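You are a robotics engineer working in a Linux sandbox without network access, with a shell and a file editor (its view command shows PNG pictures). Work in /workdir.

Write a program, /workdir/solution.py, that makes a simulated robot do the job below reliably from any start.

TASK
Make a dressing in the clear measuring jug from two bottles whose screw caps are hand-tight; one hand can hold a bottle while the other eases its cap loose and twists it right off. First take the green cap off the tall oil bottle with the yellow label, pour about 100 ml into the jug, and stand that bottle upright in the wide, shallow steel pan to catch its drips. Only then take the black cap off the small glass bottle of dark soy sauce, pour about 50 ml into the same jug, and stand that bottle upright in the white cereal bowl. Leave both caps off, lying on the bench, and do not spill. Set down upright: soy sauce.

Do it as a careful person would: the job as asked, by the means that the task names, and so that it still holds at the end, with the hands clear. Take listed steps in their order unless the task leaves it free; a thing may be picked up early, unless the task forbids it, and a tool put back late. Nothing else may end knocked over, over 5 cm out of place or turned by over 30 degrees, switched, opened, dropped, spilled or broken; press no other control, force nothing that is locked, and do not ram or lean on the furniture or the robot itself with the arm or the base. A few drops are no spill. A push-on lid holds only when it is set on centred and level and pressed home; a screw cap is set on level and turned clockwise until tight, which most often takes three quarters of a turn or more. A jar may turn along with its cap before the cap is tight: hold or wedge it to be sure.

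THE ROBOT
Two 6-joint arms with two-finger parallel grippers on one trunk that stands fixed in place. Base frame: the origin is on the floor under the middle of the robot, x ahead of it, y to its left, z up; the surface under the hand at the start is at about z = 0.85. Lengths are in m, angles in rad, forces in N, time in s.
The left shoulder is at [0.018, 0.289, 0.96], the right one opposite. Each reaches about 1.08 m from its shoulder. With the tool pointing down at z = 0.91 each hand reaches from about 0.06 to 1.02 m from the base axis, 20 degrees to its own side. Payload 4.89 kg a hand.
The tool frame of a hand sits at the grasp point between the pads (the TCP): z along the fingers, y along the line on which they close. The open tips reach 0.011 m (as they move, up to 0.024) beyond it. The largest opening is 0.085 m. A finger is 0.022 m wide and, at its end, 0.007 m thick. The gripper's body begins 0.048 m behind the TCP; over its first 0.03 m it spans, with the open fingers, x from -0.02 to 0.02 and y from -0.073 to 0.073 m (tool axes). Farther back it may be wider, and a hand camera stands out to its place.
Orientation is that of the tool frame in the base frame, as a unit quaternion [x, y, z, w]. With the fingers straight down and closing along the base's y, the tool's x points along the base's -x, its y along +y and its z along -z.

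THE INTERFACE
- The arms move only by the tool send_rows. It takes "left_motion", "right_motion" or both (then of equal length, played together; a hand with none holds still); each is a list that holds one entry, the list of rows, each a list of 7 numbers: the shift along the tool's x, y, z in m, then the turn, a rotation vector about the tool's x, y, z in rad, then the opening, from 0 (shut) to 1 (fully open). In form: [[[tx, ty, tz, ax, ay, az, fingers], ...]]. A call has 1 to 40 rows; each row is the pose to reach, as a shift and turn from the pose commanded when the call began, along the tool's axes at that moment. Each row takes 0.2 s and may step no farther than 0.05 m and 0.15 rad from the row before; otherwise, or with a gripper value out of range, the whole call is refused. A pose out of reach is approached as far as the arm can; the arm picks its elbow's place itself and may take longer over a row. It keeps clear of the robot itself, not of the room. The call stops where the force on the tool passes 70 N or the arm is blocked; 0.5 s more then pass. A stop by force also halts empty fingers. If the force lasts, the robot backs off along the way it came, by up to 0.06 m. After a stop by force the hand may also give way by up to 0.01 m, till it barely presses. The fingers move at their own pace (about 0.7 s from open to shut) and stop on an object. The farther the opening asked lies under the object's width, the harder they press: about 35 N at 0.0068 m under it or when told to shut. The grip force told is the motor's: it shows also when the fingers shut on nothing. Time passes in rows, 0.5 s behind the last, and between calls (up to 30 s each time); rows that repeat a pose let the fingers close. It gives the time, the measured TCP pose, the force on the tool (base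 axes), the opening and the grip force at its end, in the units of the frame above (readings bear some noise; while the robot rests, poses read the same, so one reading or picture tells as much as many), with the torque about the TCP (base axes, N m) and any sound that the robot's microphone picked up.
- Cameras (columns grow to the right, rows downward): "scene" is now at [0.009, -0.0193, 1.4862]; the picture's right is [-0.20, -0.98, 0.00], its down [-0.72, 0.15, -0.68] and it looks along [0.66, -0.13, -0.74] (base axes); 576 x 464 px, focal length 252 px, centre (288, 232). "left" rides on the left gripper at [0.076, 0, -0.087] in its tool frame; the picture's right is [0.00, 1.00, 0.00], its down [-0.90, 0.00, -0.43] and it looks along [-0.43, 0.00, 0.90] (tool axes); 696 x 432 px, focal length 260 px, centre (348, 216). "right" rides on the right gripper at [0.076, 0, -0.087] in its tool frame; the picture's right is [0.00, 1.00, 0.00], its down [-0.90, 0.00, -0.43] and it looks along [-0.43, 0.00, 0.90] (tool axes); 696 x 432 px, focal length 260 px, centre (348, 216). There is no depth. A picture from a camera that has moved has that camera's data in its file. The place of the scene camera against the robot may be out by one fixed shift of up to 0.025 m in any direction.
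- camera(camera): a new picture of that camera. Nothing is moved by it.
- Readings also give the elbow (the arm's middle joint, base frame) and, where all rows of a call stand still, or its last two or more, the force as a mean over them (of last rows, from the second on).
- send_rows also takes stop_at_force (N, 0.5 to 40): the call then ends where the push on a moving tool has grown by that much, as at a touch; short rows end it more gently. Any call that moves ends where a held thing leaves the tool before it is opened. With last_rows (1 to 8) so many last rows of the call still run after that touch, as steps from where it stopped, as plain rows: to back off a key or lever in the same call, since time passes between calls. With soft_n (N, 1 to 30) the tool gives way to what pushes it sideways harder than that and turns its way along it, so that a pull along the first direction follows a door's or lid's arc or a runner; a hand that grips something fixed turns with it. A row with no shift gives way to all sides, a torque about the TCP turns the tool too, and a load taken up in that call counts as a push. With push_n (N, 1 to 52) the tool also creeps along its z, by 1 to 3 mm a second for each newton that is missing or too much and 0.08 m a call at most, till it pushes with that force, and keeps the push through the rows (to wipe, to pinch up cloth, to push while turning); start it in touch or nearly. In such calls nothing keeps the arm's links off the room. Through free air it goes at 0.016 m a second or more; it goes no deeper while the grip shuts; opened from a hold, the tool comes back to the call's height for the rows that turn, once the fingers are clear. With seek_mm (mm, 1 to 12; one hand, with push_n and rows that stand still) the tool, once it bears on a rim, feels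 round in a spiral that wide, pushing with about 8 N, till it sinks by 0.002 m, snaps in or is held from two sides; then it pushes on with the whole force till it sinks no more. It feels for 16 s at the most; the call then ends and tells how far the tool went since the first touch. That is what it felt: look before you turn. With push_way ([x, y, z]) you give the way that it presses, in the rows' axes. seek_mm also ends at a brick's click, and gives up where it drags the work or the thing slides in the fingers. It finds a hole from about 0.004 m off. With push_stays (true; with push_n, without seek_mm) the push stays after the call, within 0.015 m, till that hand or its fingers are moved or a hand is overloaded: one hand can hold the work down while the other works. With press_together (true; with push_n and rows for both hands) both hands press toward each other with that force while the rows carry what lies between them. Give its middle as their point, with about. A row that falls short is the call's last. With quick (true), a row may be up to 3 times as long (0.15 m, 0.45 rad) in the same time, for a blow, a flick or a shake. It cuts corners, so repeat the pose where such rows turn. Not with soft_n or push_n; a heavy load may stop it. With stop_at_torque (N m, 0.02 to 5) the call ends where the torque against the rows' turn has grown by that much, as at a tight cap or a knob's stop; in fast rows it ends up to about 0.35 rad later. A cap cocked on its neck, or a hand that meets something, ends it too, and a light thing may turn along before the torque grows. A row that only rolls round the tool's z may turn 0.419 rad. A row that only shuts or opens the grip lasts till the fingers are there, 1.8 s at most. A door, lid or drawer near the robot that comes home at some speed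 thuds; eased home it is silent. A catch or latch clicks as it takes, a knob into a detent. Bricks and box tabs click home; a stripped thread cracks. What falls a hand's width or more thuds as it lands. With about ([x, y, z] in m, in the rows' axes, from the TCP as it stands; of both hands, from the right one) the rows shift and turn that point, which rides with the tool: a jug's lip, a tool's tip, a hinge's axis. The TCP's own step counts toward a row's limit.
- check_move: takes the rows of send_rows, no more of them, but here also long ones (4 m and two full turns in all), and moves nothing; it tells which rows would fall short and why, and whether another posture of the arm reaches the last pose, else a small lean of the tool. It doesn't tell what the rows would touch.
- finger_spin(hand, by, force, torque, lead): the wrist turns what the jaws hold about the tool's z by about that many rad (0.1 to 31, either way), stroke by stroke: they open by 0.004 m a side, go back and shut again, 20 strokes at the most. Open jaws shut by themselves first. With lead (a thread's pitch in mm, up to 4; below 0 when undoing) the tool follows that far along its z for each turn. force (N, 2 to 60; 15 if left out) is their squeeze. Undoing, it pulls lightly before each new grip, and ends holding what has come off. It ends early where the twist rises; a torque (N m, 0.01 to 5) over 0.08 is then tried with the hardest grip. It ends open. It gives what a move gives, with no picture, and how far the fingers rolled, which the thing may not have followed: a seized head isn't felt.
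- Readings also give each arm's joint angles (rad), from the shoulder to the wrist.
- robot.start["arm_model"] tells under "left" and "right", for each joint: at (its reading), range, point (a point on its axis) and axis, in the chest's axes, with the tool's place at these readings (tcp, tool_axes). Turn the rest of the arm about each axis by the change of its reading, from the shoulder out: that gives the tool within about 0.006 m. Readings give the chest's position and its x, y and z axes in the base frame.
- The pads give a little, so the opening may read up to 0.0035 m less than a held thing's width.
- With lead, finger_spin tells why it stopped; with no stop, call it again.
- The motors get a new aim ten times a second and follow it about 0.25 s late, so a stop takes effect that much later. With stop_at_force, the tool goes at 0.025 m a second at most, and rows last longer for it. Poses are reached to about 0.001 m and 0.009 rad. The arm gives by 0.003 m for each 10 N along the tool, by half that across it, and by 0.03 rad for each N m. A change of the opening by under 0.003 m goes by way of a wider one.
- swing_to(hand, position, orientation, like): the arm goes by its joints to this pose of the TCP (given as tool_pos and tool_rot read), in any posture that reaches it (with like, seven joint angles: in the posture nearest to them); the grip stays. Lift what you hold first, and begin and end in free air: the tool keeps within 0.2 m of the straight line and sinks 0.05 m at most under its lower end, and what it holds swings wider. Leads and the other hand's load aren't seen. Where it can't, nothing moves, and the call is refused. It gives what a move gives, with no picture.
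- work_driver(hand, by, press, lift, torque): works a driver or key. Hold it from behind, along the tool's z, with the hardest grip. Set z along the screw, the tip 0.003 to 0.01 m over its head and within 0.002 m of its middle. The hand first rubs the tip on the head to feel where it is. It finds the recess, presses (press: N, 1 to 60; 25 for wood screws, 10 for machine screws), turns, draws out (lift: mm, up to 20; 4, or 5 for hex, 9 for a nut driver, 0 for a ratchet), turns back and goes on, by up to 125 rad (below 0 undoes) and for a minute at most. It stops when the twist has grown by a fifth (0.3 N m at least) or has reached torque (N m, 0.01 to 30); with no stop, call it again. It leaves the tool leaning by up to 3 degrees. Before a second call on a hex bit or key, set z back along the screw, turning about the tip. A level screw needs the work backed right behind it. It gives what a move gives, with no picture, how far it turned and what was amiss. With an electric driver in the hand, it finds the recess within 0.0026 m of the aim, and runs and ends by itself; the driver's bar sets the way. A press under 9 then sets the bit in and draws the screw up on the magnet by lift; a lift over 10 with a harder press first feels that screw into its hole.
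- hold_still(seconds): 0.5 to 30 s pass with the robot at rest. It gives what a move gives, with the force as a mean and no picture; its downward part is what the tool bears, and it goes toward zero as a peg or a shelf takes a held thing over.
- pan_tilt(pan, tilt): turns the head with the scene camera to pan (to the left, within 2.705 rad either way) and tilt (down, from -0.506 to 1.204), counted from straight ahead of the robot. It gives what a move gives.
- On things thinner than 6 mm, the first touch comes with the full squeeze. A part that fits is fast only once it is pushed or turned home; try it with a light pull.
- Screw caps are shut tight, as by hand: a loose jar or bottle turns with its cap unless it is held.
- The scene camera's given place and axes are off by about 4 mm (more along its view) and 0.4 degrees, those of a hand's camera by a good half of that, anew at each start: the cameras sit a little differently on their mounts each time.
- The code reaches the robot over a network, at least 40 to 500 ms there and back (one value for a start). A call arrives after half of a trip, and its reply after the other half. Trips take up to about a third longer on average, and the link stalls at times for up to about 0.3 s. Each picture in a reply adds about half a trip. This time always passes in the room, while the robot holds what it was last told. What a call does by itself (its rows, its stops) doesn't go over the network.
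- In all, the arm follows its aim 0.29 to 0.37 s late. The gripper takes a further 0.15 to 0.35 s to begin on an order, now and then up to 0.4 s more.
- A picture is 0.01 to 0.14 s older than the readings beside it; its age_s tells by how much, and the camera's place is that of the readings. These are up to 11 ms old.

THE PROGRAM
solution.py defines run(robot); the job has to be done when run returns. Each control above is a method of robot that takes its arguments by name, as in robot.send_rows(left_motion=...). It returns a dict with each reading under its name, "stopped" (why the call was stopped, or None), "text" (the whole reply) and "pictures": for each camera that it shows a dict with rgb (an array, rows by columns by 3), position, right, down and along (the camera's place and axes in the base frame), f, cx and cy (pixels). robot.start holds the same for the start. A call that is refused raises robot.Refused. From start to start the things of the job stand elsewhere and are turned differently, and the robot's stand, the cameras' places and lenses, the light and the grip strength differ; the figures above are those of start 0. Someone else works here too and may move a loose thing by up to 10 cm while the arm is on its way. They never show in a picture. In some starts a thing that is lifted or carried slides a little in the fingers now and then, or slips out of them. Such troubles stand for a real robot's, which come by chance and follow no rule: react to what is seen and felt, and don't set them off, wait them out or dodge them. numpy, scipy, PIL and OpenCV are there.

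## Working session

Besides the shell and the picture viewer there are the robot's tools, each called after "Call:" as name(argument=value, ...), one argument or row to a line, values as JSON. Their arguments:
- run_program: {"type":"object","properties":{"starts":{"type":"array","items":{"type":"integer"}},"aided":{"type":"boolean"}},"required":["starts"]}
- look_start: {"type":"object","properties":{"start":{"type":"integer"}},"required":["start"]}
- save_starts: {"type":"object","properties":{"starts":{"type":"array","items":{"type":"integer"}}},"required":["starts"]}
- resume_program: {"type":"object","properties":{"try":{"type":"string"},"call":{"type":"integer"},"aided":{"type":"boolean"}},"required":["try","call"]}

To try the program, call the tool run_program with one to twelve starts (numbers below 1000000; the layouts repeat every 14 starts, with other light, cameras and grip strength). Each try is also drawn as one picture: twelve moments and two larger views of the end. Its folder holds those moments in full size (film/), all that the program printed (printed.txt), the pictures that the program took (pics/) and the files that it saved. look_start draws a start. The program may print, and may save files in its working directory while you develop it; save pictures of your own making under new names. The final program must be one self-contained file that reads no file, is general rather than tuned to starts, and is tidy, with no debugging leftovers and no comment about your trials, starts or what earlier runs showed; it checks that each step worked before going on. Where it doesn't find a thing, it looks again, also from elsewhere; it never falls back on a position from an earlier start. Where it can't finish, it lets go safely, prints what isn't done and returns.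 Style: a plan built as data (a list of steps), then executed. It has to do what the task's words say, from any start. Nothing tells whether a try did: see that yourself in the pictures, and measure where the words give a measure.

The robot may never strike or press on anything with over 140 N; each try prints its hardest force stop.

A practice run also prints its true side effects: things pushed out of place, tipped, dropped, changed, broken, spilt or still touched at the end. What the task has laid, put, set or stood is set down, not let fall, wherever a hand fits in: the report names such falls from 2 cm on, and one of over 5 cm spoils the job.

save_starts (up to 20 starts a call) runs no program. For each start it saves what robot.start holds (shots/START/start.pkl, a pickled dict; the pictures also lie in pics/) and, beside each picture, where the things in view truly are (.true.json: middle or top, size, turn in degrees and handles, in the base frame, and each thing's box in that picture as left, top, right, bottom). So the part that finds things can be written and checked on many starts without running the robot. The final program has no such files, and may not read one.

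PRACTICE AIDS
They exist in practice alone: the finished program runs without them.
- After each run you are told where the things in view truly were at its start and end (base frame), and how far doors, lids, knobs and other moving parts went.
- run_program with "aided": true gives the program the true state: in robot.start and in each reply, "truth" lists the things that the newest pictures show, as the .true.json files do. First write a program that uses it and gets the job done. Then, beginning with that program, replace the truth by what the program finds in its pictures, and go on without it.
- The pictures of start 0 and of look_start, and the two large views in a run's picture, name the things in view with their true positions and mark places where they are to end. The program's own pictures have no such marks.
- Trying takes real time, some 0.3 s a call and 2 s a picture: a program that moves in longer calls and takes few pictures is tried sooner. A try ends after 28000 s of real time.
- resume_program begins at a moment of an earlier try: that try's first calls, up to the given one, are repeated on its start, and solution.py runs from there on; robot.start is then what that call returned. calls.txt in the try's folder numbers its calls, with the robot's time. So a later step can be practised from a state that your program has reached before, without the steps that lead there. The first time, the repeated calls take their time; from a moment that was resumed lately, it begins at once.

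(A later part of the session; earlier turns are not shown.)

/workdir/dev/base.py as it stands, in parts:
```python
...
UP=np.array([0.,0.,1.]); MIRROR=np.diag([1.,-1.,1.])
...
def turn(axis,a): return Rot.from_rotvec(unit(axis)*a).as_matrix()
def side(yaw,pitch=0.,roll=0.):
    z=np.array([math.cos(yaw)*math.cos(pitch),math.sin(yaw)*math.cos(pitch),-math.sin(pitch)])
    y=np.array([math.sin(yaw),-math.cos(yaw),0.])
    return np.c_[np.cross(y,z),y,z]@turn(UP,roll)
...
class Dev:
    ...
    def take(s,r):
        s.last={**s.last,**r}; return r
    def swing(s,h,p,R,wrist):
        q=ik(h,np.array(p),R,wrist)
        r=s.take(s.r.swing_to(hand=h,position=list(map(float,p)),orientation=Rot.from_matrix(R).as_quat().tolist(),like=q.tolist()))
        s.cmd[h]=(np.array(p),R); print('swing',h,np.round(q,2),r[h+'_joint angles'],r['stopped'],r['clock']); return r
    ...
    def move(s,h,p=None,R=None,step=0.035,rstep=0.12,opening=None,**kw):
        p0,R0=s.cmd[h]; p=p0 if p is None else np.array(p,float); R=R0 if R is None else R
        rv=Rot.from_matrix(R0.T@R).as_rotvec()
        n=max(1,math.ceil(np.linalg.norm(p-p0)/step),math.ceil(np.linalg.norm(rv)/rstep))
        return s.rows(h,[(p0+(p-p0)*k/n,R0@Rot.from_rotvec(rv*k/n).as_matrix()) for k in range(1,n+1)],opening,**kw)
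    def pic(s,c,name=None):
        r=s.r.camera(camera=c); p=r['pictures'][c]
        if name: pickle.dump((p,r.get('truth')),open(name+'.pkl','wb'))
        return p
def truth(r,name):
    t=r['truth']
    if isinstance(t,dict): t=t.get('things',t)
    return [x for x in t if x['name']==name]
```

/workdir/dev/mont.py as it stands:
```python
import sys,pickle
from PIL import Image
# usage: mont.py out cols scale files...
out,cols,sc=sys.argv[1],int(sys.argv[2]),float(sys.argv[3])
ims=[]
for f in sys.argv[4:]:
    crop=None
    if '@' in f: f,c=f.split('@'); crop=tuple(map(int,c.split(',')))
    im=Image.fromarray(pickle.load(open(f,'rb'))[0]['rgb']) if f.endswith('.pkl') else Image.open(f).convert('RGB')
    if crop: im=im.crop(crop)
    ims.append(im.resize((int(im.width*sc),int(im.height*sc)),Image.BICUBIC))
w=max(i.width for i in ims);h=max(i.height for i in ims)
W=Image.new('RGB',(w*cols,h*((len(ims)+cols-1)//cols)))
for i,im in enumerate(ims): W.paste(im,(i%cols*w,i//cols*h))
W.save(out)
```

View /workdir/m.png

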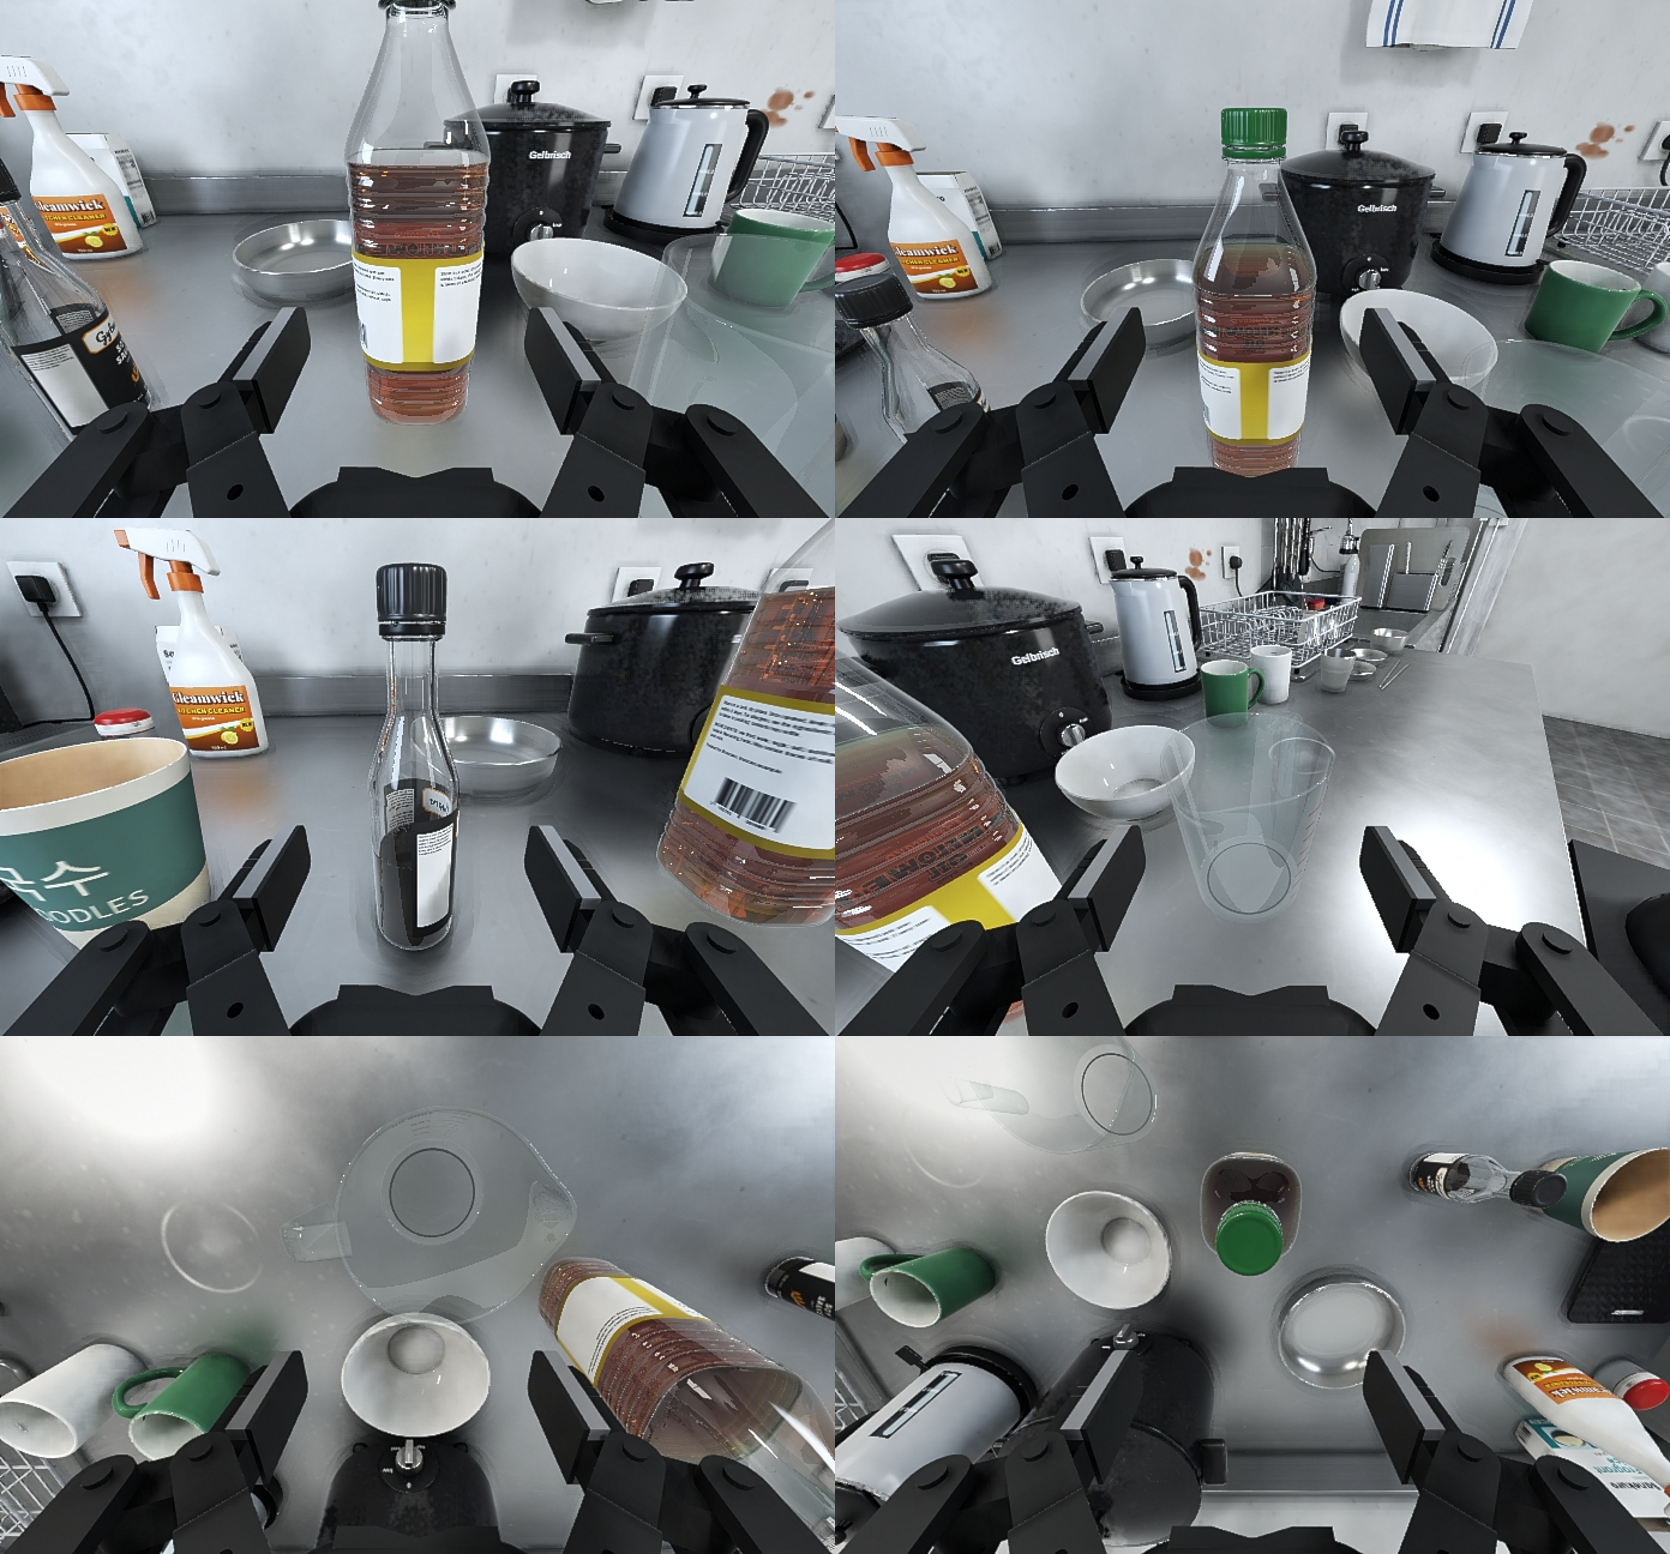

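```bash
cd /workdir/dev; cat > vis.py <<'E'
import numpy as np, cv2, pickle
def proj(p,P):
    d=np.asarray(P)-p['position']; z=d@p['along']
    return np.stack([p['cx']+p['f']*(d@p['right'])/z,p['cy']+p['f']*(d@p['down'])/z],-1)
def plane(p,o,a,b,ra,rb,res):
    A=np.arange(ra[0],ra[1],res);B=np.arange(rb[1],rb[0],-res)
    P=np.array(o)+A[None,:,None]*np.array(a)+B[:,None,None]*np.array(b)
    uv=proj(p,P).astype(np.float32)-0.5
    return cv2.remap(p['rgb'],uv[...,0],uv[...,1],cv2.INTER_CUBIC)
def grid(im,ra,rb,res,step=0.01):
    im=im.copy()
    for a in np.arange(np.ceil(ra[0]/step),ra[1]/step):
        x=int(round((a*step-ra[0])/res))
        for b in np.arange(np.ceil(rb[0]/step),rb[1]/step):
            y=int(round((rb[1]-b*step)/res)); c=(255,0,0) if (a%5==0 or b%5==0) else (0,90,255)
            cv2.circle(im,(x,y),1,c,-1)
    for b in np.arange(np.ceil(rb[0]/0.05),rb[1]/0.05):
        cv2.putText(im,f'{b*0.05:.2f}',(0,int((rb[1]-b*0.05)/res)),0,0.4,(255,255,0))
    return im
def sideview(p,c,ra,rb,res):
    d=np.array([c[0],c[1],0])-p['position']*[1,1,0]; d/=np.linalg.norm(d)
    return grid(plane(p,[c[0],c[1],0.85],[d[1],-d[0],0],[0,0,1],ra,rb,res),ra,rb,res)
def load(f): return pickle.load(open(f,'rb'))[0]
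E
python3 - <<'E'
from vis import *
R='/workdir/runs/002_start0/'
ims=[sideview(load(R+'oil_side.pkl'),(.569,-.087),(-.06,.06),(-.03,.29),.0004),
sideview(load(R+'oil_side2.pkl'),(.569,-.087),(-.06,.06),(-.03,.29),.0004),
sideview(load(R+'soy_side.pkl'),(.553,.14),(-.04,.04),(-.03,.29),.0004),
sideview(load(R+'jug_side.pkl'),(.47,-.247),(-.1,.1),(-.03,.29),.0004)]
p=load(R+'oil_top.pkl'); q=load(R+'jug_top.pkl')
t=[grid(plane(p,[.569,-.087,.85+.19],[1,0,0],[0,1,0],(-.08,.08),(-.08,.08),.0004),(-.08,.08),(-.08,.08),.0004),
grid(plane(q,[.47,-.26,.85+.145],[1,0,0],[0,1,0],(-.1,.1),(-.1,.1),.0005),(-.1,.1),(-.1,.1),.0005)]
ims.append(np.vstack([x[:400,:400] for x in t]))
cv2.imwrite('/workdir/m.png',np.hstack([i[:800] for i in ims])[...,::-1])
E
```

```text
(no output)
```

View /workdir/m.png

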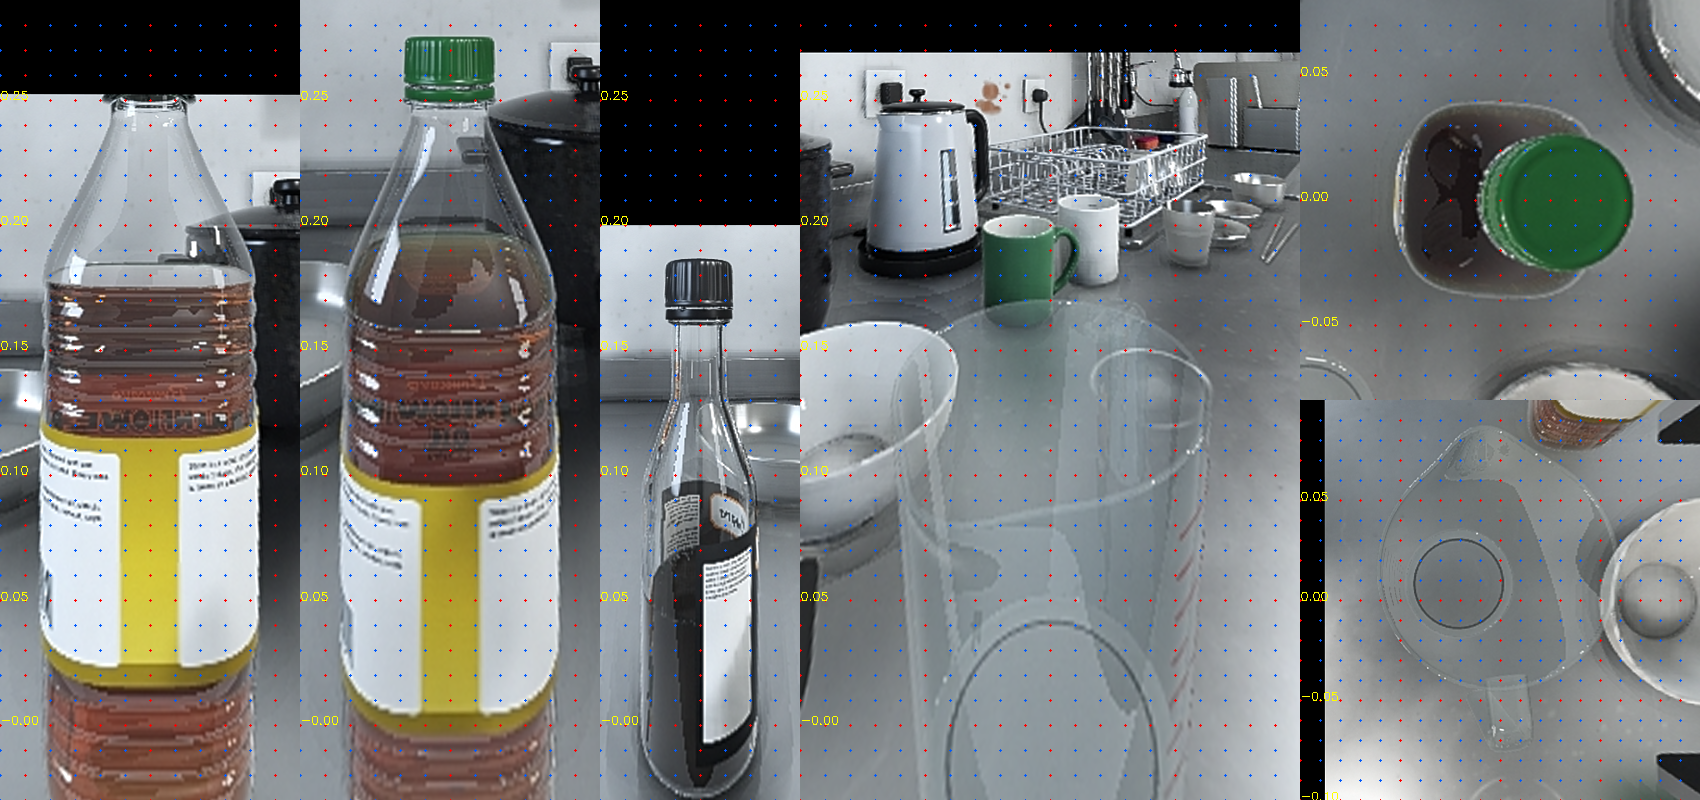

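```bash
cd /workdir/dev; cat >> base.py <<'E'
def down(yaw):
    x=-np.array([math.cos(yaw),math.sin(yaw),0.]); z=-UP
    return np.c_[x,np.cross(z,x),z]
def show(r,h,tag=''):
    print(tag,r['clock'],h,r[h+'_tool_pos'],'F',r[h+'_force'],r.get(h+'_mean force'),'T',r[h+'_torque'],'gap',r[h+'_finger_gap'],r[h+'_gripper_force'],r['stopped'])
def extra(r):
    return ' | '.join(l for l in r['text'].split('\n') if not l.startswith(('left_','right_','chest','head','clock')))
def tr(r):
    for t in r['truth']:
        if any(k in t['name'] for k in('bottle','lid','jug')) and 'rice' not in t['name']: print('     ',{k:v for k,v in t.items() if k not in('size','box','handles')})
E
cat > e2.py <<'E'
def run(robot):
    d=Dev(robot)
    oil=np.array(truth(robot.start,'sunflower oil bottle')[0]['centre'])
    cap=np.array([oil[0],oil[1],1.117])
    d.move('right',cap+[0,0,.08],down(0.3)); d.move('right',cap+[0,0,0.008],opening=0.8)
    r=d.move('right',opening=0.0); show(r,'right','cap grip')
    r=d.move('right',cap+[0,0,0.028],step=0.01); show(r,'right','lift')
    for k in range(3): show(robot.hold_still(seconds=5),'right','weigh')
    spot=np.array([0.48,-0.03,1.117]); psi=np.radians(-30)
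    d.move('right',spot+[0,0,0.028],down(0.3+psi+np.radians(4)),step=0.02)
    r=d.move('right',spot+[0,0,0.008],step=0.005); show(r,'right','set'); 
    tr(robot.camera(camera='scene'))
    R=side(psi); g=np.array([0.48,-0.03,0.85+0.115])
    d.swing('left',g-0.1*R[:,2]+[0,0,0.2],R,-1)
    d.move('left',g-0.1*R[:,2]); d.pic('left','pre'); d.move('left',g-0.06*R[:,2]); d.pic('left','pre2')
    r=d.move('left',g+0.002*R[:,2],stop_at_force=6); show(r,'left','in')
    d.pic('left','in')
    r=d.move('left',opening=0.0); show(r,'left','grip'); show(r,'right')
    r=robot.camera(camera='scene'); tr(r); d.pic('left','held')
    r=d.take(robot.finger_spin(hand='right',by=-14,force=30,torque=2.0,lead=-3)); show(r,'right','spin'); show(r,'left'); print(extra(r)); print(r['right_joint angles'])
    tr(robot.camera(camera='scene')); d.pic('right','spun')
E
cat base.py e2.py > ../solution.py
```

```text
(no output)
```

Call:
run_program(
  starts=[0],
  aided=true,
)

```text
start 0: the program crashed; ended at 27 s after 11 calls; force stops 0; side effects: oil/cap is still touched; picture: runs/003_start0/film.png
truly, at the start (base frame, m): sunflower oil bottle middle [0.569, -0.087, 0.986], turned 86.0 degrees; measuring jug middle [0.47, -0.26, 0.922], turned -83.0 degrees; shallow pan top [0.78, 0.045, 0.854], turned -87.0 degrees; soy sauce bottle middle [0.553, 0.14, 0.941], turned 24.0 degrees; bowl top [0.642, -0.261, 0.858], turned 179.0 degrees; lid middle [0.553, 0.14, 1.027], turned 24.0 degrees; lid middle [0.569, -0.087, 1.117], turned 86.0 degrees; used noodle cup middle [0.57, 0.31, 0.902], turned -90.0 degrees
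truly, at the end (base frame, m): sunflower oil bottle middle [0.481, -0.03, 0.987], turned 60.0 degrees; measuring jug middle [0.47, -0.26, 0.922], turned -83.0 degrees; shallow pan top [0.78, 0.045, 0.854], turned -87.0 degrees; soy sauce bottle middle [0.553, 0.14, 0.941], turned 24.0 degrees; bowl top [0.642, -0.261, 0.858], turned 179.0 degrees; lid middle [0.481, -0.03, 1.118], turned 60.0 degrees; lid middle [0.553, 0.14, 1.027], turned 24.0 degrees; cereal bowl middle [0.642, -0.261, 0.884], turned 179.0 degrees; used noodle cup middle [0.57, 0.31, 0.902], turned -90.0 degrees; shallow steel pan middle [0.78, 0.045, 0.874], turned -87.0 degrees; rice cooker heat dial middle [0.773, -0.27, 0.902], turned to 210.0 degrees (shut 210.0, open 0.0)
truly, parts that move: rice cooker heat dial turns from 210 (shut) to 0 (open) degrees: 210 at the start, 210 to 210 on the way, 210 at the end
cap grip 5.2 right [0.5684, -0.0873, 1.1243] F [-1.0, 0.8, 0.9] [-0.11, 0.16, -0.02] T [-0.01, -0.02, 0.0] gap 0.0364 35.1 None
lift 6.5 right [0.5699, -0.0876, 1.1452] F [-0.4, 0.2, -9.0] None T [0.01, 0.01, 0.01] gap 0.0364 35.1 None
weigh 12.1 right [0.5699, -0.0876, 1.1453] F [0.0, 0.1, -8.5] [-0.06, 0.01, -8.83] T [0.01, 0.01, 0.01] gap 0.0364 34.8 None
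weigh 17.8 right [0.5699, -0.0876, 1.1453] F [-0.8, -0.5, -7.8] [-0.02, 0.02, -8.71] T [0.01, -0.01, 0.02] gap 0.0364 35.4 None
weigh 23.4 right [0.5699, -0.0876, 1.1453] F [-0.1, -0.1, -9.0] [0.07, 0.04, -8.77] T [0.0, -0.02, 0.0] gap 0.0364 34.5 None
set 27.0 right [0.4802, -0.0301, 1.1246] F [0.3, 0.0, -8.6] None T [0.02, 0.01, 0.01] gap 0.0364 34.7 None
      {'name': 'sunflower oil bottle', 'centre': [0.481, -0.03, 0.987], 'yaw': 60.0, 'tilt': 0, 'foot_top_z': [0.85, 1.123]}
      {'name': 'measuring jug', 'centre': [0.47, -0.26, 0.922], 'yaw': -83.0, 'tilt': 0, 'foot_top_z': [0.85, 0.995]}
      {'name': 'soy sauce bottle', 'centre': [0.553, 0.14, 0.941], 'yaw': 24.0, 'tilt': 0, 'foot_top_z': [0.85, 1.033]}
      {'name': 'lid', 'centre': [0.481, -0.03, 1.118], 'yaw': 60.0, 'tilt': 0, 'foot_top_z': [1.109, 1.127]}
      {'name': 'lid', 'centre': [0.553, 0.14, 1.027], 'yaw': 24.0, 'tilt': 0, 'foot_top_z': [1.018, 1.036]}
Traceback (most recent call last):
  File "solution.py", line 86, in run
    d.swing('left',g-0.1*R[:,2]+[0,0,0.2],R,-1)
    ~~~~~~~^^^^^^^^^^^^^^^^^^^^^^^^^^^^^^^^^^^^
  File "solution.py", line 38, in swing
    r=s.take(s.r.swing_to(hand=h,position=list(map(float,p)),orientation=Rot.from_matrix(R).as_quat().tolist(),like=q.tolist()))
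             ~~~~~~~~~~~~^^^^^^^^^^^^^^^^^^^^^^^^^^^^^^^^^^^^^^^^^^^^^^^^^^^^^^^^^^^^^^^^^^^^^^^^^^^^^^^^^^^^^^^^^^^^^^^^^^^^^^
Refused: it found no way there; nothing moved
```

View /workdir/runs/003_start0/film.png

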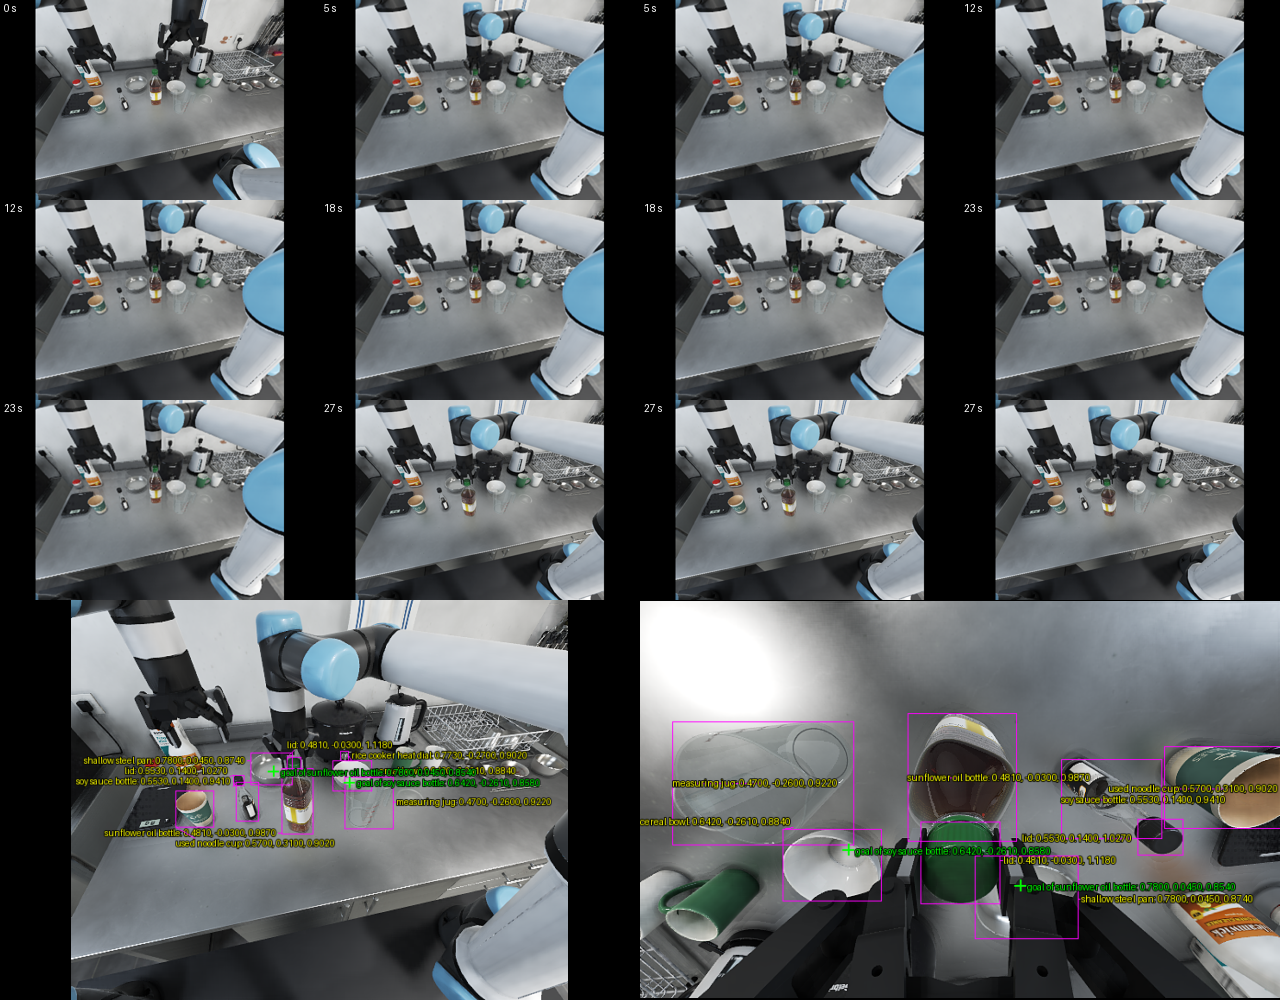

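```bash
cd /workdir/dev; python3 - <<'E'
s=open('e2.py').read()
s=s.replace("    d.move('right',cap+[0,0,.08]","    d.swing('left',[0.5,0.25,1.2],side(-0.3,0.3),-1)\n    d.move('right',cap+[0,0,.08]")
s=s.replace("    d.swing('left',g-0.1*R[:,2]+[0,0,0.2],R,-1)\n","    r=d.move('left',g-0.1*R[:,2]+[0,0,0.14],R); print(extra(r))\n")
s=s.replace("    for k in range(3): show(robot.hold_still(seconds=5),'right','weigh')\n","")
s=s.replace("spot+[0,0,0.008],step=0.005","spot+[0,0,0.005],step=0.005")
open('e2.py','w').write(s)
E
cat base.py e2.py > ../solution.py
```

```text
(no output)
```

Call:
run_program(
  starts=[0],
  aided=true,
)

```text
start 0: the program ran to its end; ended at 50 s after 21 calls; force stops 0; side effects: oil is still touched; oil/cap is still touched; picture: runs/004_start0/film.png
truly, at the start (base frame, m): sunflower oil bottle middle [0.569, -0.087, 0.986], turned 86.0 degrees; measuring jug middle [0.47, -0.26, 0.922], turned -83.0 degrees; shallow pan top [0.78, 0.045, 0.854], turned -87.0 degrees; soy sauce bottle middle [0.553, 0.14, 0.941], turned 24.0 degrees; bowl top [0.642, -0.261, 0.858], turned 179.0 degrees; lid middle [0.553, 0.14, 1.027], turned 24.0 degrees; lid middle [0.569, -0.087, 1.117], turned 86.0 degrees; used noodle cup middle [0.57, 0.31, 0.902], turned -90.0 degrees
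truly, at the end (base frame, m): sunflower oil bottle middle [0.481, -0.031, 0.987], turned 60.0 degrees; measuring jug middle [0.47, -0.26, 0.922], turned -83.0 degrees; shallow pan top [0.78, 0.045, 0.854], turned -87.0 degrees; soy sauce bottle middle [0.553, 0.14, 0.941], turned 24.0 degrees; bowl top [0.642, -0.261, 0.858], turned 179.0 degrees; lid middle [0.481, -0.031, 1.125], turned 70.0 degrees; lid middle [0.553, 0.14, 1.027], turned 24.0 degrees; cereal bowl middle [0.642, -0.261, 0.884], turned 179.0 degrees; shallow steel pan middle [0.78, 0.045, 0.874], turned -87.0 degrees; used noodle cup middle [0.57, 0.31, 0.902], turned -90.0 degrees; rice cooker heat dial middle [0.773, -0.27, 0.902], turned to 210.0 degrees (shut 210.0, open 0.0)
truly, parts that move: kitchen scale tare button slides from 0 (shut) to 2 (open) mm: -0 at the start, -0 to -0 on the way, -0 at the end; rice cooker heat dial turns from 210 (shut) to 0 (open) degrees: 210 at the start, 210 to 210 on the way, 210 at the end; spray bottle trigger turns from 0 (shut) to 20 (open) degrees: -0 at the start, -0 to -0 on the way, -0 at the end
tle', 'centre': [0.553, 0.14, 0.941], 'yaw': 24.0, 'tilt': 0, 'foot_top_z': [0.85, 1.033]}
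      {'name': 'lid', 'centre': [0.481, -0.03, 1.118], 'yaw': 60.0, 'tilt': 0, 'foot_top_z': [1.109, 1.127]}
      {'name': 'lid', 'centre': [0.553, 0.14, 1.027], 'yaw': 24.0, 'tilt': 0, 'foot_top_z': [1.018, 1.036]}
      {'name': 'spray bottle trigger', 'centre': [0.87, 0.437, 1.075], 'moves': 'turns', 'axis': [-1.0, 0.0, 0.0], 'pivot': [0.87, 0.433, 1.098], 'now': -0.0, 'shut_open': [0.0, 20.0]}
left joints allow a turn about the tool's z of: [2.967, -2.967]
in 23.0 left [0.4807, -0.031, 0.9628] F [0.2, -0.2, -0.2] None T [0.03, 0.01, 0.0] gap 0.0849 0.1 None
grip 25.1 left [0.4809, -0.0305, 0.9628] F [1.0, 3.0, 0.0] [0.74, 2.19, 0.36] T [0.0, 0.0, -0.05] gap 0.0761 34.5 None
 25.1 right [0.4802, -0.0302, 1.1242] F [-0.1, -2.7, 0.0] [-0.21, -1.81, -0.27] T [-0.05, 0.0, -0.02] gap 0.0362 34.4 None
      {'name': 'sunflower oil bottle', 'centre': [0.481, -0.03, 0.987], 'yaw': 60.0, 'tilt': 0, 'foot_top_z': [0.85, 1.123]}
      {'name': 'measuring jug', 'centre': [0.47, -0.26, 0.922], 'yaw': -83.0, 'tilt': 0, 'foot_top_z': [0.85, 0.995]}
      {'name': 'soy sauce bottle', 'centre': [0.553, 0.14, 0.941], 'yaw': 24.0, 'tilt': 0, 'foot_top_z': [0.85, 1.033]}
      {'name': 'lid', 'centre': [0.481, -0.03, 1.118], 'yaw': 60.0, 'tilt': 0, 'foot_top_z': [1.109, 1.127]}
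      {'name': 'lid', 'centre': [0.553, 0.14, 1.027], 'yaw': 24.0, 'tilt': 0, 'foot_top_z': [1.018, 1.036]}
spin 49.2 right [0.4806, -0.0308, 1.1323] F [-0.6, 0.3, -0.3] None T [-0.03, -0.02, -0.02] gap 0.0362 34.7 it has come off its thread and is still held
 49.2 left [0.4806, -0.0314, 0.9627] F [-0.7, 0.1, 0.4] None T [0.07, 0.02, 0.02] gap 0.0761 34.6 it has come off its thread and is still held
fingers rolled: -6.458 | strokes: 3 | stopped: it has come off its thread and is still held
[0.511, 0.154, 0.0, 1.433, 1.588, 1.573, -2.649]
      {'name': 'sunflower oil bottle', 'centre': [0.481, -0.031, 0.987], 'yaw': 60.0, 'tilt': 0, 'foot_top_z': [0.85, 1.123]}
      {'name': 'measuring jug', 'centre': [0.47, -0.26, 0.922], 'yaw': -83.0, 'tilt': 0, 'foot_top_z': [0.85, 0.995]}
      {'name': 'soy sauce bottle', 'centre': [0.553, 0.14, 0.941], 'yaw': 24.0, 'tilt': 0, 'foot_top_z': [0.85, 1.033]}
      {'name': 'lid', 'centre': [0.481, -0.031, 1.125], 'yaw': 70.0, 'tilt': 0, 'foot_top_z': [1.116, 1.134]}
      {'name': 'lid', 'centre': [0.553, 0.14, 1.027], 'yaw': 24.0, 'tilt': 0, 'foot_top_z': [1.018, 1.036]}
```

```bash
cd /workdir/runs/004_start0; python3 ../../dev/mont.py /workdir/m.png 2 1 pre.pkl pre2.pkl held.pkl spun.pkl; cd /workdir/dev; cat > e3.py <<'E'
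def run(robot):
    d=Dev(robot); d.open['left']=0; d.open['right']=0
    p,R=d.cmd['right']
    r=d.move('right',p+[0,0,0.05],step=0.01); show(r,'right','cap up'); d.pic('right','capup')
    d.move('right',[0.45,-0.1,1.2],R@turn(UP,2.4))
    d.move('right',[0.33,-0.42,1.2]); d.move('right',[0.33,-0.42,0.91]); d.pic('right','caplow')
    r=d.move('right',[0.33,-0.42,0.86],stop_at_force=4); show(r,'right','cap down'); 
    r=d.move('right',opening=0.8); d.move('right',[0.33,-0.42,1.1]); tr(robot.camera(camera='right')); d.pic('right','capset')
    p,R=d.cmd['left']; psi=np.radians(-30)
    r=d.move('left',p+[0,0,0.12],side(psi),step=0.015); show(r,'left','lift')
    for k in range(3): show(robot.hold_still(seconds=20),'left','weigh')
    r=robot.camera(camera='scene'); tr(r)
    jug=np.array([0.468,-0.246,0.995]); R0=side(psi); y=R0[:,1]
    lip=np.array([0.273-0.113,0.013,0.0])
    def pose(a,dz=0.045,back=0.015):
        R=side(psi,0,a); return jug+[0,0,dz]-back*y-R@lip,R
    d.move('right',[0.40,-0.40,1.1],down(1.2))
    d.move('left',*pose(np.radians(50),0.09,0.05),rstep=0.06); d.move('left',*pose(np.radians(60)),rstep=0.05,step=0.01)
    d.pic('left','p60l'); d.pic('right','p60r'); d.pic('scene','p60s')
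    w0=robot.hold_still(seconds=20); show(w0,'left','w60')
    for a in np.arange(62,90,1.5):
        r=d.move('left',*pose(np.radians(a)))
        d.pic('left',f'p{a}l'); d.pic('right',f'p{a}r')
        r=robot.hold_still(seconds=4); show(r,'left',f'a{a}')
        r=robot.hold_still(seconds=10); show(r,'left',f'a{a}'); print(extra(r))
        if r['left_mean force'][2]-w0['left_mean force'][2]>0.85: break
    d.move('left',*pose(np.radians(60)),rstep=0.05)
    for k in range(2): show(robot.hold_still(seconds=20),'left','weigh')
    d.pic('left','afterl'); d.pic('right','afterr'); tr(robot.camera(camera='scene'))
E
cat base.py e3.py > ../solution.py
```

```text
(no output)
```

View /workdir/m.png

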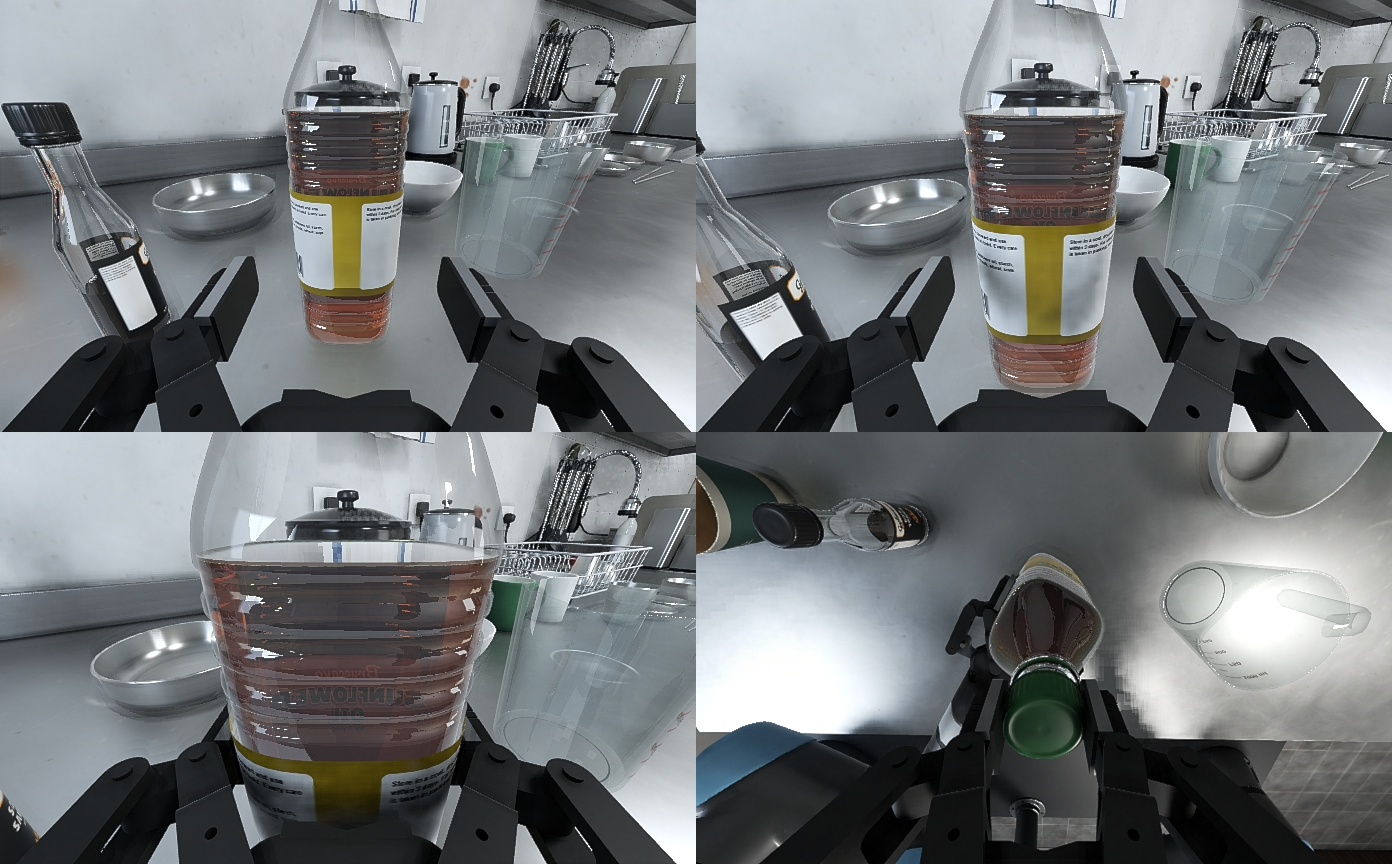

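Call:
resume_program(
  try="004_start0",
  call=19,
  aided=true,
)

```text
start 0: the program ran to its end; ended at 436 s after 99 calls; force stops 0; side effects: oil tipped; oil is still touched; picture: runs/005_start0/film.png
truly, at the start (base frame, m): sunflower oil bottle middle [0.569, -0.087, 0.986], turned 86.0 degrees; measuring jug middle [0.47, -0.26, 0.922], turned -83.0 degrees; shallow pan top [0.78, 0.045, 0.854], turned -87.0 degrees; soy sauce bottle middle [0.553, 0.14, 0.941], turned 24.0 degrees; bowl top [0.642, -0.261, 0.858], turned 179.0 degrees; lid middle [0.553, 0.14, 1.027], turned 24.0 degrees; lid middle [0.569, -0.087, 1.117], turned 86.0 degrees; used noodle cup middle [0.57, 0.31, 0.902], turned -90.0 degrees
truly, at the end (base frame, m): sunflower oil bottle middle [0.538, -0.126, 0.982], turned 60.0 degrees; measuring jug middle [0.47, -0.26, 0.922], turned -83.0 degrees; shallow pan top [0.78, 0.045, 0.854], turned -87.0 degrees; bowl top [0.642, -0.261, 0.858], turned 179.0 degrees; cereal bowl middle [0.642, -0.261, 0.884], turned 179.0 degrees; lid middle [0.332, -0.417, 0.859], turned -67.0 degrees; lid middle [0.553, 0.14, 1.027], turned 24.0 degrees; rice cooker heat dial middle [0.773, -0.27, 0.902], turned to 210.0 degrees (shut 210.0, open 0.0); shallow steel pan middle [0.78, 0.045, 0.874], turned -87.0 degrees; mug middle [0.68, -0.52, 0.897], turned -120.0 degrees; rice cooker middle [0.903, -0.27, 0.945], turned -90.0 degrees; rice cooker lid middle [0.903, -0.27, 1.065], turned -90.0 degrees; mug middle [0.68, -0.65, 0.897], turned -70.0 degrees; used noodle cup middle [0.57, 0.31, 0.902], turned -90.0 degrees; used steel cup middle [0.58, -0.75, 0.889], turned -90.0 degrees
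truly, parts that move: kitchen scale tare button slides from 0 (shut) to 2 (open) mm: -0 at the start, -0 to -0 on the way, -0 at the end; rice cooker heat dial turns from 210 (shut) to 0 (open) degrees: 210 at the start, 210 to 210 on the way, 210 at the end; right stock cupboard door turns from 0 (shut) to 108 (open) degrees: 0 at the start, 0 to 0 on the way, 0 at the end

a72.5 282.0 left [0.5542, -0.0975, 1.0041] F [0.6, -0.4, -8.9] [-0.09, 0.09, -8.6] T [-0.11, 0.06, 0.01] gap 0.0756 35.2 None
a72.5 292.6 left [0.5542, -0.0975, 1.0041] F [-0.1, 0.0, -8.5] [0.0, 0.04, -8.71] T [-0.1, 0.04, -0.01] gap 0.0756 34.7 None

a74.0 298.7 left [0.5544, -0.0974, 1.0079] F [-0.9, 0.1, -8.7] [-0.04, -0.05, -8.71] T [-0.1, 0.07, -0.05] gap 0.0756 34.6 None
a74.0 309.3 left [0.5544, -0.0974, 1.0079] F [-0.1, -0.1, -8.8] [-0.09, 0.0, -8.76] T [-0.1, 0.1, -0.02] gap 0.0756 34.5 None

a75.5 315.2 left [0.5547, -0.0966, 1.0125] F [0.5, -0.2, -8.8] [0.05, 0.09, -8.78] T [-0.11, 0.05, -0.01] gap 0.0756 35.3 None
a75.5 325.8 left [0.5547, -0.0966, 1.0125] F [-0.5, -1.2, -8.4] [0.05, -0.08, -8.69] T [-0.08, 0.07, 0.0] gap 0.0756 35.1 None

a77.0 331.6 left [0.5549, -0.0955, 1.0172] F [-0.6, 0.5, -8.3] [0.06, -0.09, -8.82] T [-0.11, 0.08, -0.02] gap 0.0756 34.8 None
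a77.0 342.3 left [0.5549, -0.0955, 1.0172] F [-0.1, -0.1, -8.9] [0.02, 0.07, -8.74] T [-0.06, 0.06, 0.04] gap 0.0756 34.4 None

a78.5 348.1 left [0.5552, -0.0946, 1.0207] F [-0.4, 0.7, -8.9] [0.02, 0.04, -8.57] T [-0.1, 0.04, -0.01] gap 0.0756 34.7 None
a78.5 358.8 left [0.5552, -0.0946, 1.0207] F [-0.8, 0.0, -8.3] [-0.04, 0.01, -8.58] T [-0.11, 0.07, 0.03] gap 0.0756 35.5 None

a80.0 364.6 left [0.5554, -0.0948, 1.0249] F [0.1, 0.0, -8.5] [0.0, 0.03, -8.41] T [-0.05, 0.04, -0.03] gap 0.0756 34.8 None
a80.0 375.2 left [0.5554, -0.0948, 1.025] F [0.4, -0.4, -9.0] [-0.02, -0.03, -8.12] T [-0.04, 0.06, -0.03] gap 0.0756 34.6 None

a81.5 381.3 left [0.5554, -0.0945, 1.0298] F [0.7, 0.1, -6.7] [0.02, 0.02, -7.82] T [-0.06, 0.03, -0.02] gap 0.0756 34.7 None
a81.5 391.9 left [0.5554, -0.0945, 1.0298] F [0.2, -0.4, -7.7] [0.02, -0.04, -7.62] T [-0.12, 0.04, -0.01] gap 0.0756 34.8 None

weigh 414.8 left [0.5479, -0.1078, 0.9704] F [-0.7, -0.1, -8.2] [0.05, -0.08, -7.42] T [-0.15, 0.05, 0.03] gap 0.0756 34.6 None
weigh 435.4 left [0.5479, -0.1078, 0.9704] F [0.6, -0.3, -8.3] [0.02, 0.03, -7.47] T [-0.15, 0.07, -0.02] gap 0.0756 34.7 None
      {'name': 'sunflower oil bottle', 'centre': [0.538, -0.126, 0.982], 'yaw': 60.0, 'tilt': 60, 'foot_top_z': [0.88, 1.085]}
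      {'name': 'measuring jug', 'centre': [0.47, -0.26, 0.922], 'yaw': -83.0, 'tilt': 0, 'foot_top_z': [0.85, 0.995]}
      {'name': 'lid', 'centre': [0.332, -0.417, 0.859], 'yaw': -67.0, 'tilt': 0, 'foot_top_z': [0.85, 0.868]}
      {'name': 'lid', 'centre': [0.553, 0.14, 1.027], 'yaw': 24.0, 'tilt': 0, 'foot_top_z': [1.018, 1.036]}
```

```bash
cd /workdir/runs/005_start0; grep -v '^ *$' printed.txt | head -24 | cut -c1-170; python3 ../../dev/mont.py /workdir/m.png 2 1.15 p81.5l.pkl p81.5r.pkl afterl.pkl afterr.pkl capup.pkl p60s.pkl@0,0,576,432
```

```text
cap up 51.1 right [0.4815, -0.0309, 1.1845] F [0.9, 0.9, 0.1] None T [0.02, -0.01, 0.0] gap 0.0366 34.6 None
STOP stopped in row 2 (right hand): the force on the tool changed by as much as was asked; the commanded pose now lies on the row's line, as far along as the tool got
cap down 64.0 right [0.3316, -0.4206, 0.873] F [1.1, 0.6, 1.0] None T [-0.01, -0.02, 0.0] gap 0.0366 35.2 stopped in row 2 (right hand): the force on the tool changed by 
      {'name': 'sunflower oil bottle', 'centre': [0.482, -0.031, 0.986], 'yaw': 60.0, 'tilt': 0, 'foot_top_z': [0.85, 1.123]}
      {'name': 'measuring jug', 'centre': [0.47, -0.26, 0.922], 'yaw': -83.0, 'tilt': 0, 'foot_top_z': [0.85, 0.995]}
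      {'name': 'soy sauce bottle', 'centre': [0.553, 0.14, 0.941], 'yaw': 24.0, 'tilt': 0, 'foot_top_z': [0.85, 1.033]}
      {'name': 'lid', 'centre': [0.553, 0.14, 1.027], 'yaw': 24.0, 'tilt': 0, 'foot_top_z': [1.018, 1.036]}
      {'name': 'lid', 'centre': [0.332, -0.417, 0.859], 'yaw': -67.0, 'tilt': 0, 'foot_top_z': [0.85, 0.868]}
lift 70.4 left [0.4808, -0.0306, 1.0827] F [-0.4, 0.9, -8.2] None T [0.04, -0.01, 0.0] gap 0.0756 34.5 None
weigh 91.0 left [0.4808, -0.0307, 1.0827] F [0.2, -1.2, -8.9] [-0.02, 0.02, -8.72] T [-0.01, 0.02, -0.03] gap 0.0756 34.0 None
weigh 111.6 left [0.4808, -0.0307, 1.0828] F [-0.2, 0.3, -9.3] [-0.03, -0.01, -8.71] T [-0.03, -0.01, -0.02] gap 0.0756 34.3 None
weigh 132.2 left [0.4808, -0.0307, 1.0828] F [0.9, 0.4, -8.9] [-0.03, 0.02, -8.75] T [0.04, -0.02, 0.0] gap 0.0756 34.0 None
      {'name': 'sunflower oil bottle', 'centre': [0.481, -0.031, 1.107], 'yaw': 60.0, 'tilt': 0, 'foot_top_z': [0.97, 1.244]}
      {'name': 'measuring jug', 'centre': [0.47, -0.26, 0.922], 'yaw': -83.0, 'tilt': 0, 'foot_top_z': [0.85, 0.995]}
      {'name': 'soy sauce bottle', 'centre': [0.553, 0.14, 0.941], 'yaw': 24.0, 'tilt': 0, 'foot_top_z': [0.85, 1.033]}
      {'name': 'lid', 'centre': [0.553, 0.14, 1.027], 'yaw': 24.0, 'tilt': 0, 'foot_top_z': [1.018, 1.036]}
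      {'name': 'lid', 'centre': [0.332, -0.417, 0.859], 'yaw': -67.0, 'tilt': 0, 'foot_top_z': [0.85, 0.868]}
w60 160.7 left [0.5482, -0.1074, 0.9709] F [-0.3, 0.1, -9.2] [-0.04, 0.05, -8.69] T [-0.12, 0.02, -0.03] gap 0.0756 34.7 None
a62.0 166.6 left [0.5489, -0.1055, 0.9764] F [-0.1, 0.0, -8.2] [0.23, 0.06, -8.67] T [-0.07, 0.05, 0.03] gap 0.0756 35.1 None
a62.0 177.2 left [0.5489, -0.1055, 0.9764] F [-0.9, 0.3, -8.7] [-0.06, 0.11, -8.79] T [-0.1, 0.09, 0.03] gap 0.0756 35.0 None
a63.5 183.1 left [0.5502, -0.1043, 0.9794] F [0.4, -0.6, -9.3] [-0.08, -0.02, -8.69] T [-0.06, 0.02, 0.02] gap 0.0756 35.4 None
a63.5 193.7 left [0.5502, -0.1043, 0.9795] F [-0.6, 0.2, -9.5] [-0.06, -0.02, -8.83] T [-0.09, 0.05, -0.01] gap 0.0756 34.4 None
a65.0 199.6 left [0.5509, -0.1032, 0.9839] F [-0.4, 0.6, -8.7] [0.17, -0.01, -8.72] T [-0.08, 0.08, -0.01] gap 0.0756 34.2 None
a65.0 210.2 left [0.5509, -0.1032, 0.9839] F [0.4, -0.4, -8.3] [0.0, 0.13, -8.76] T [-0.09, 0.08, -0.02] gap 0.0756 35.6 None
```

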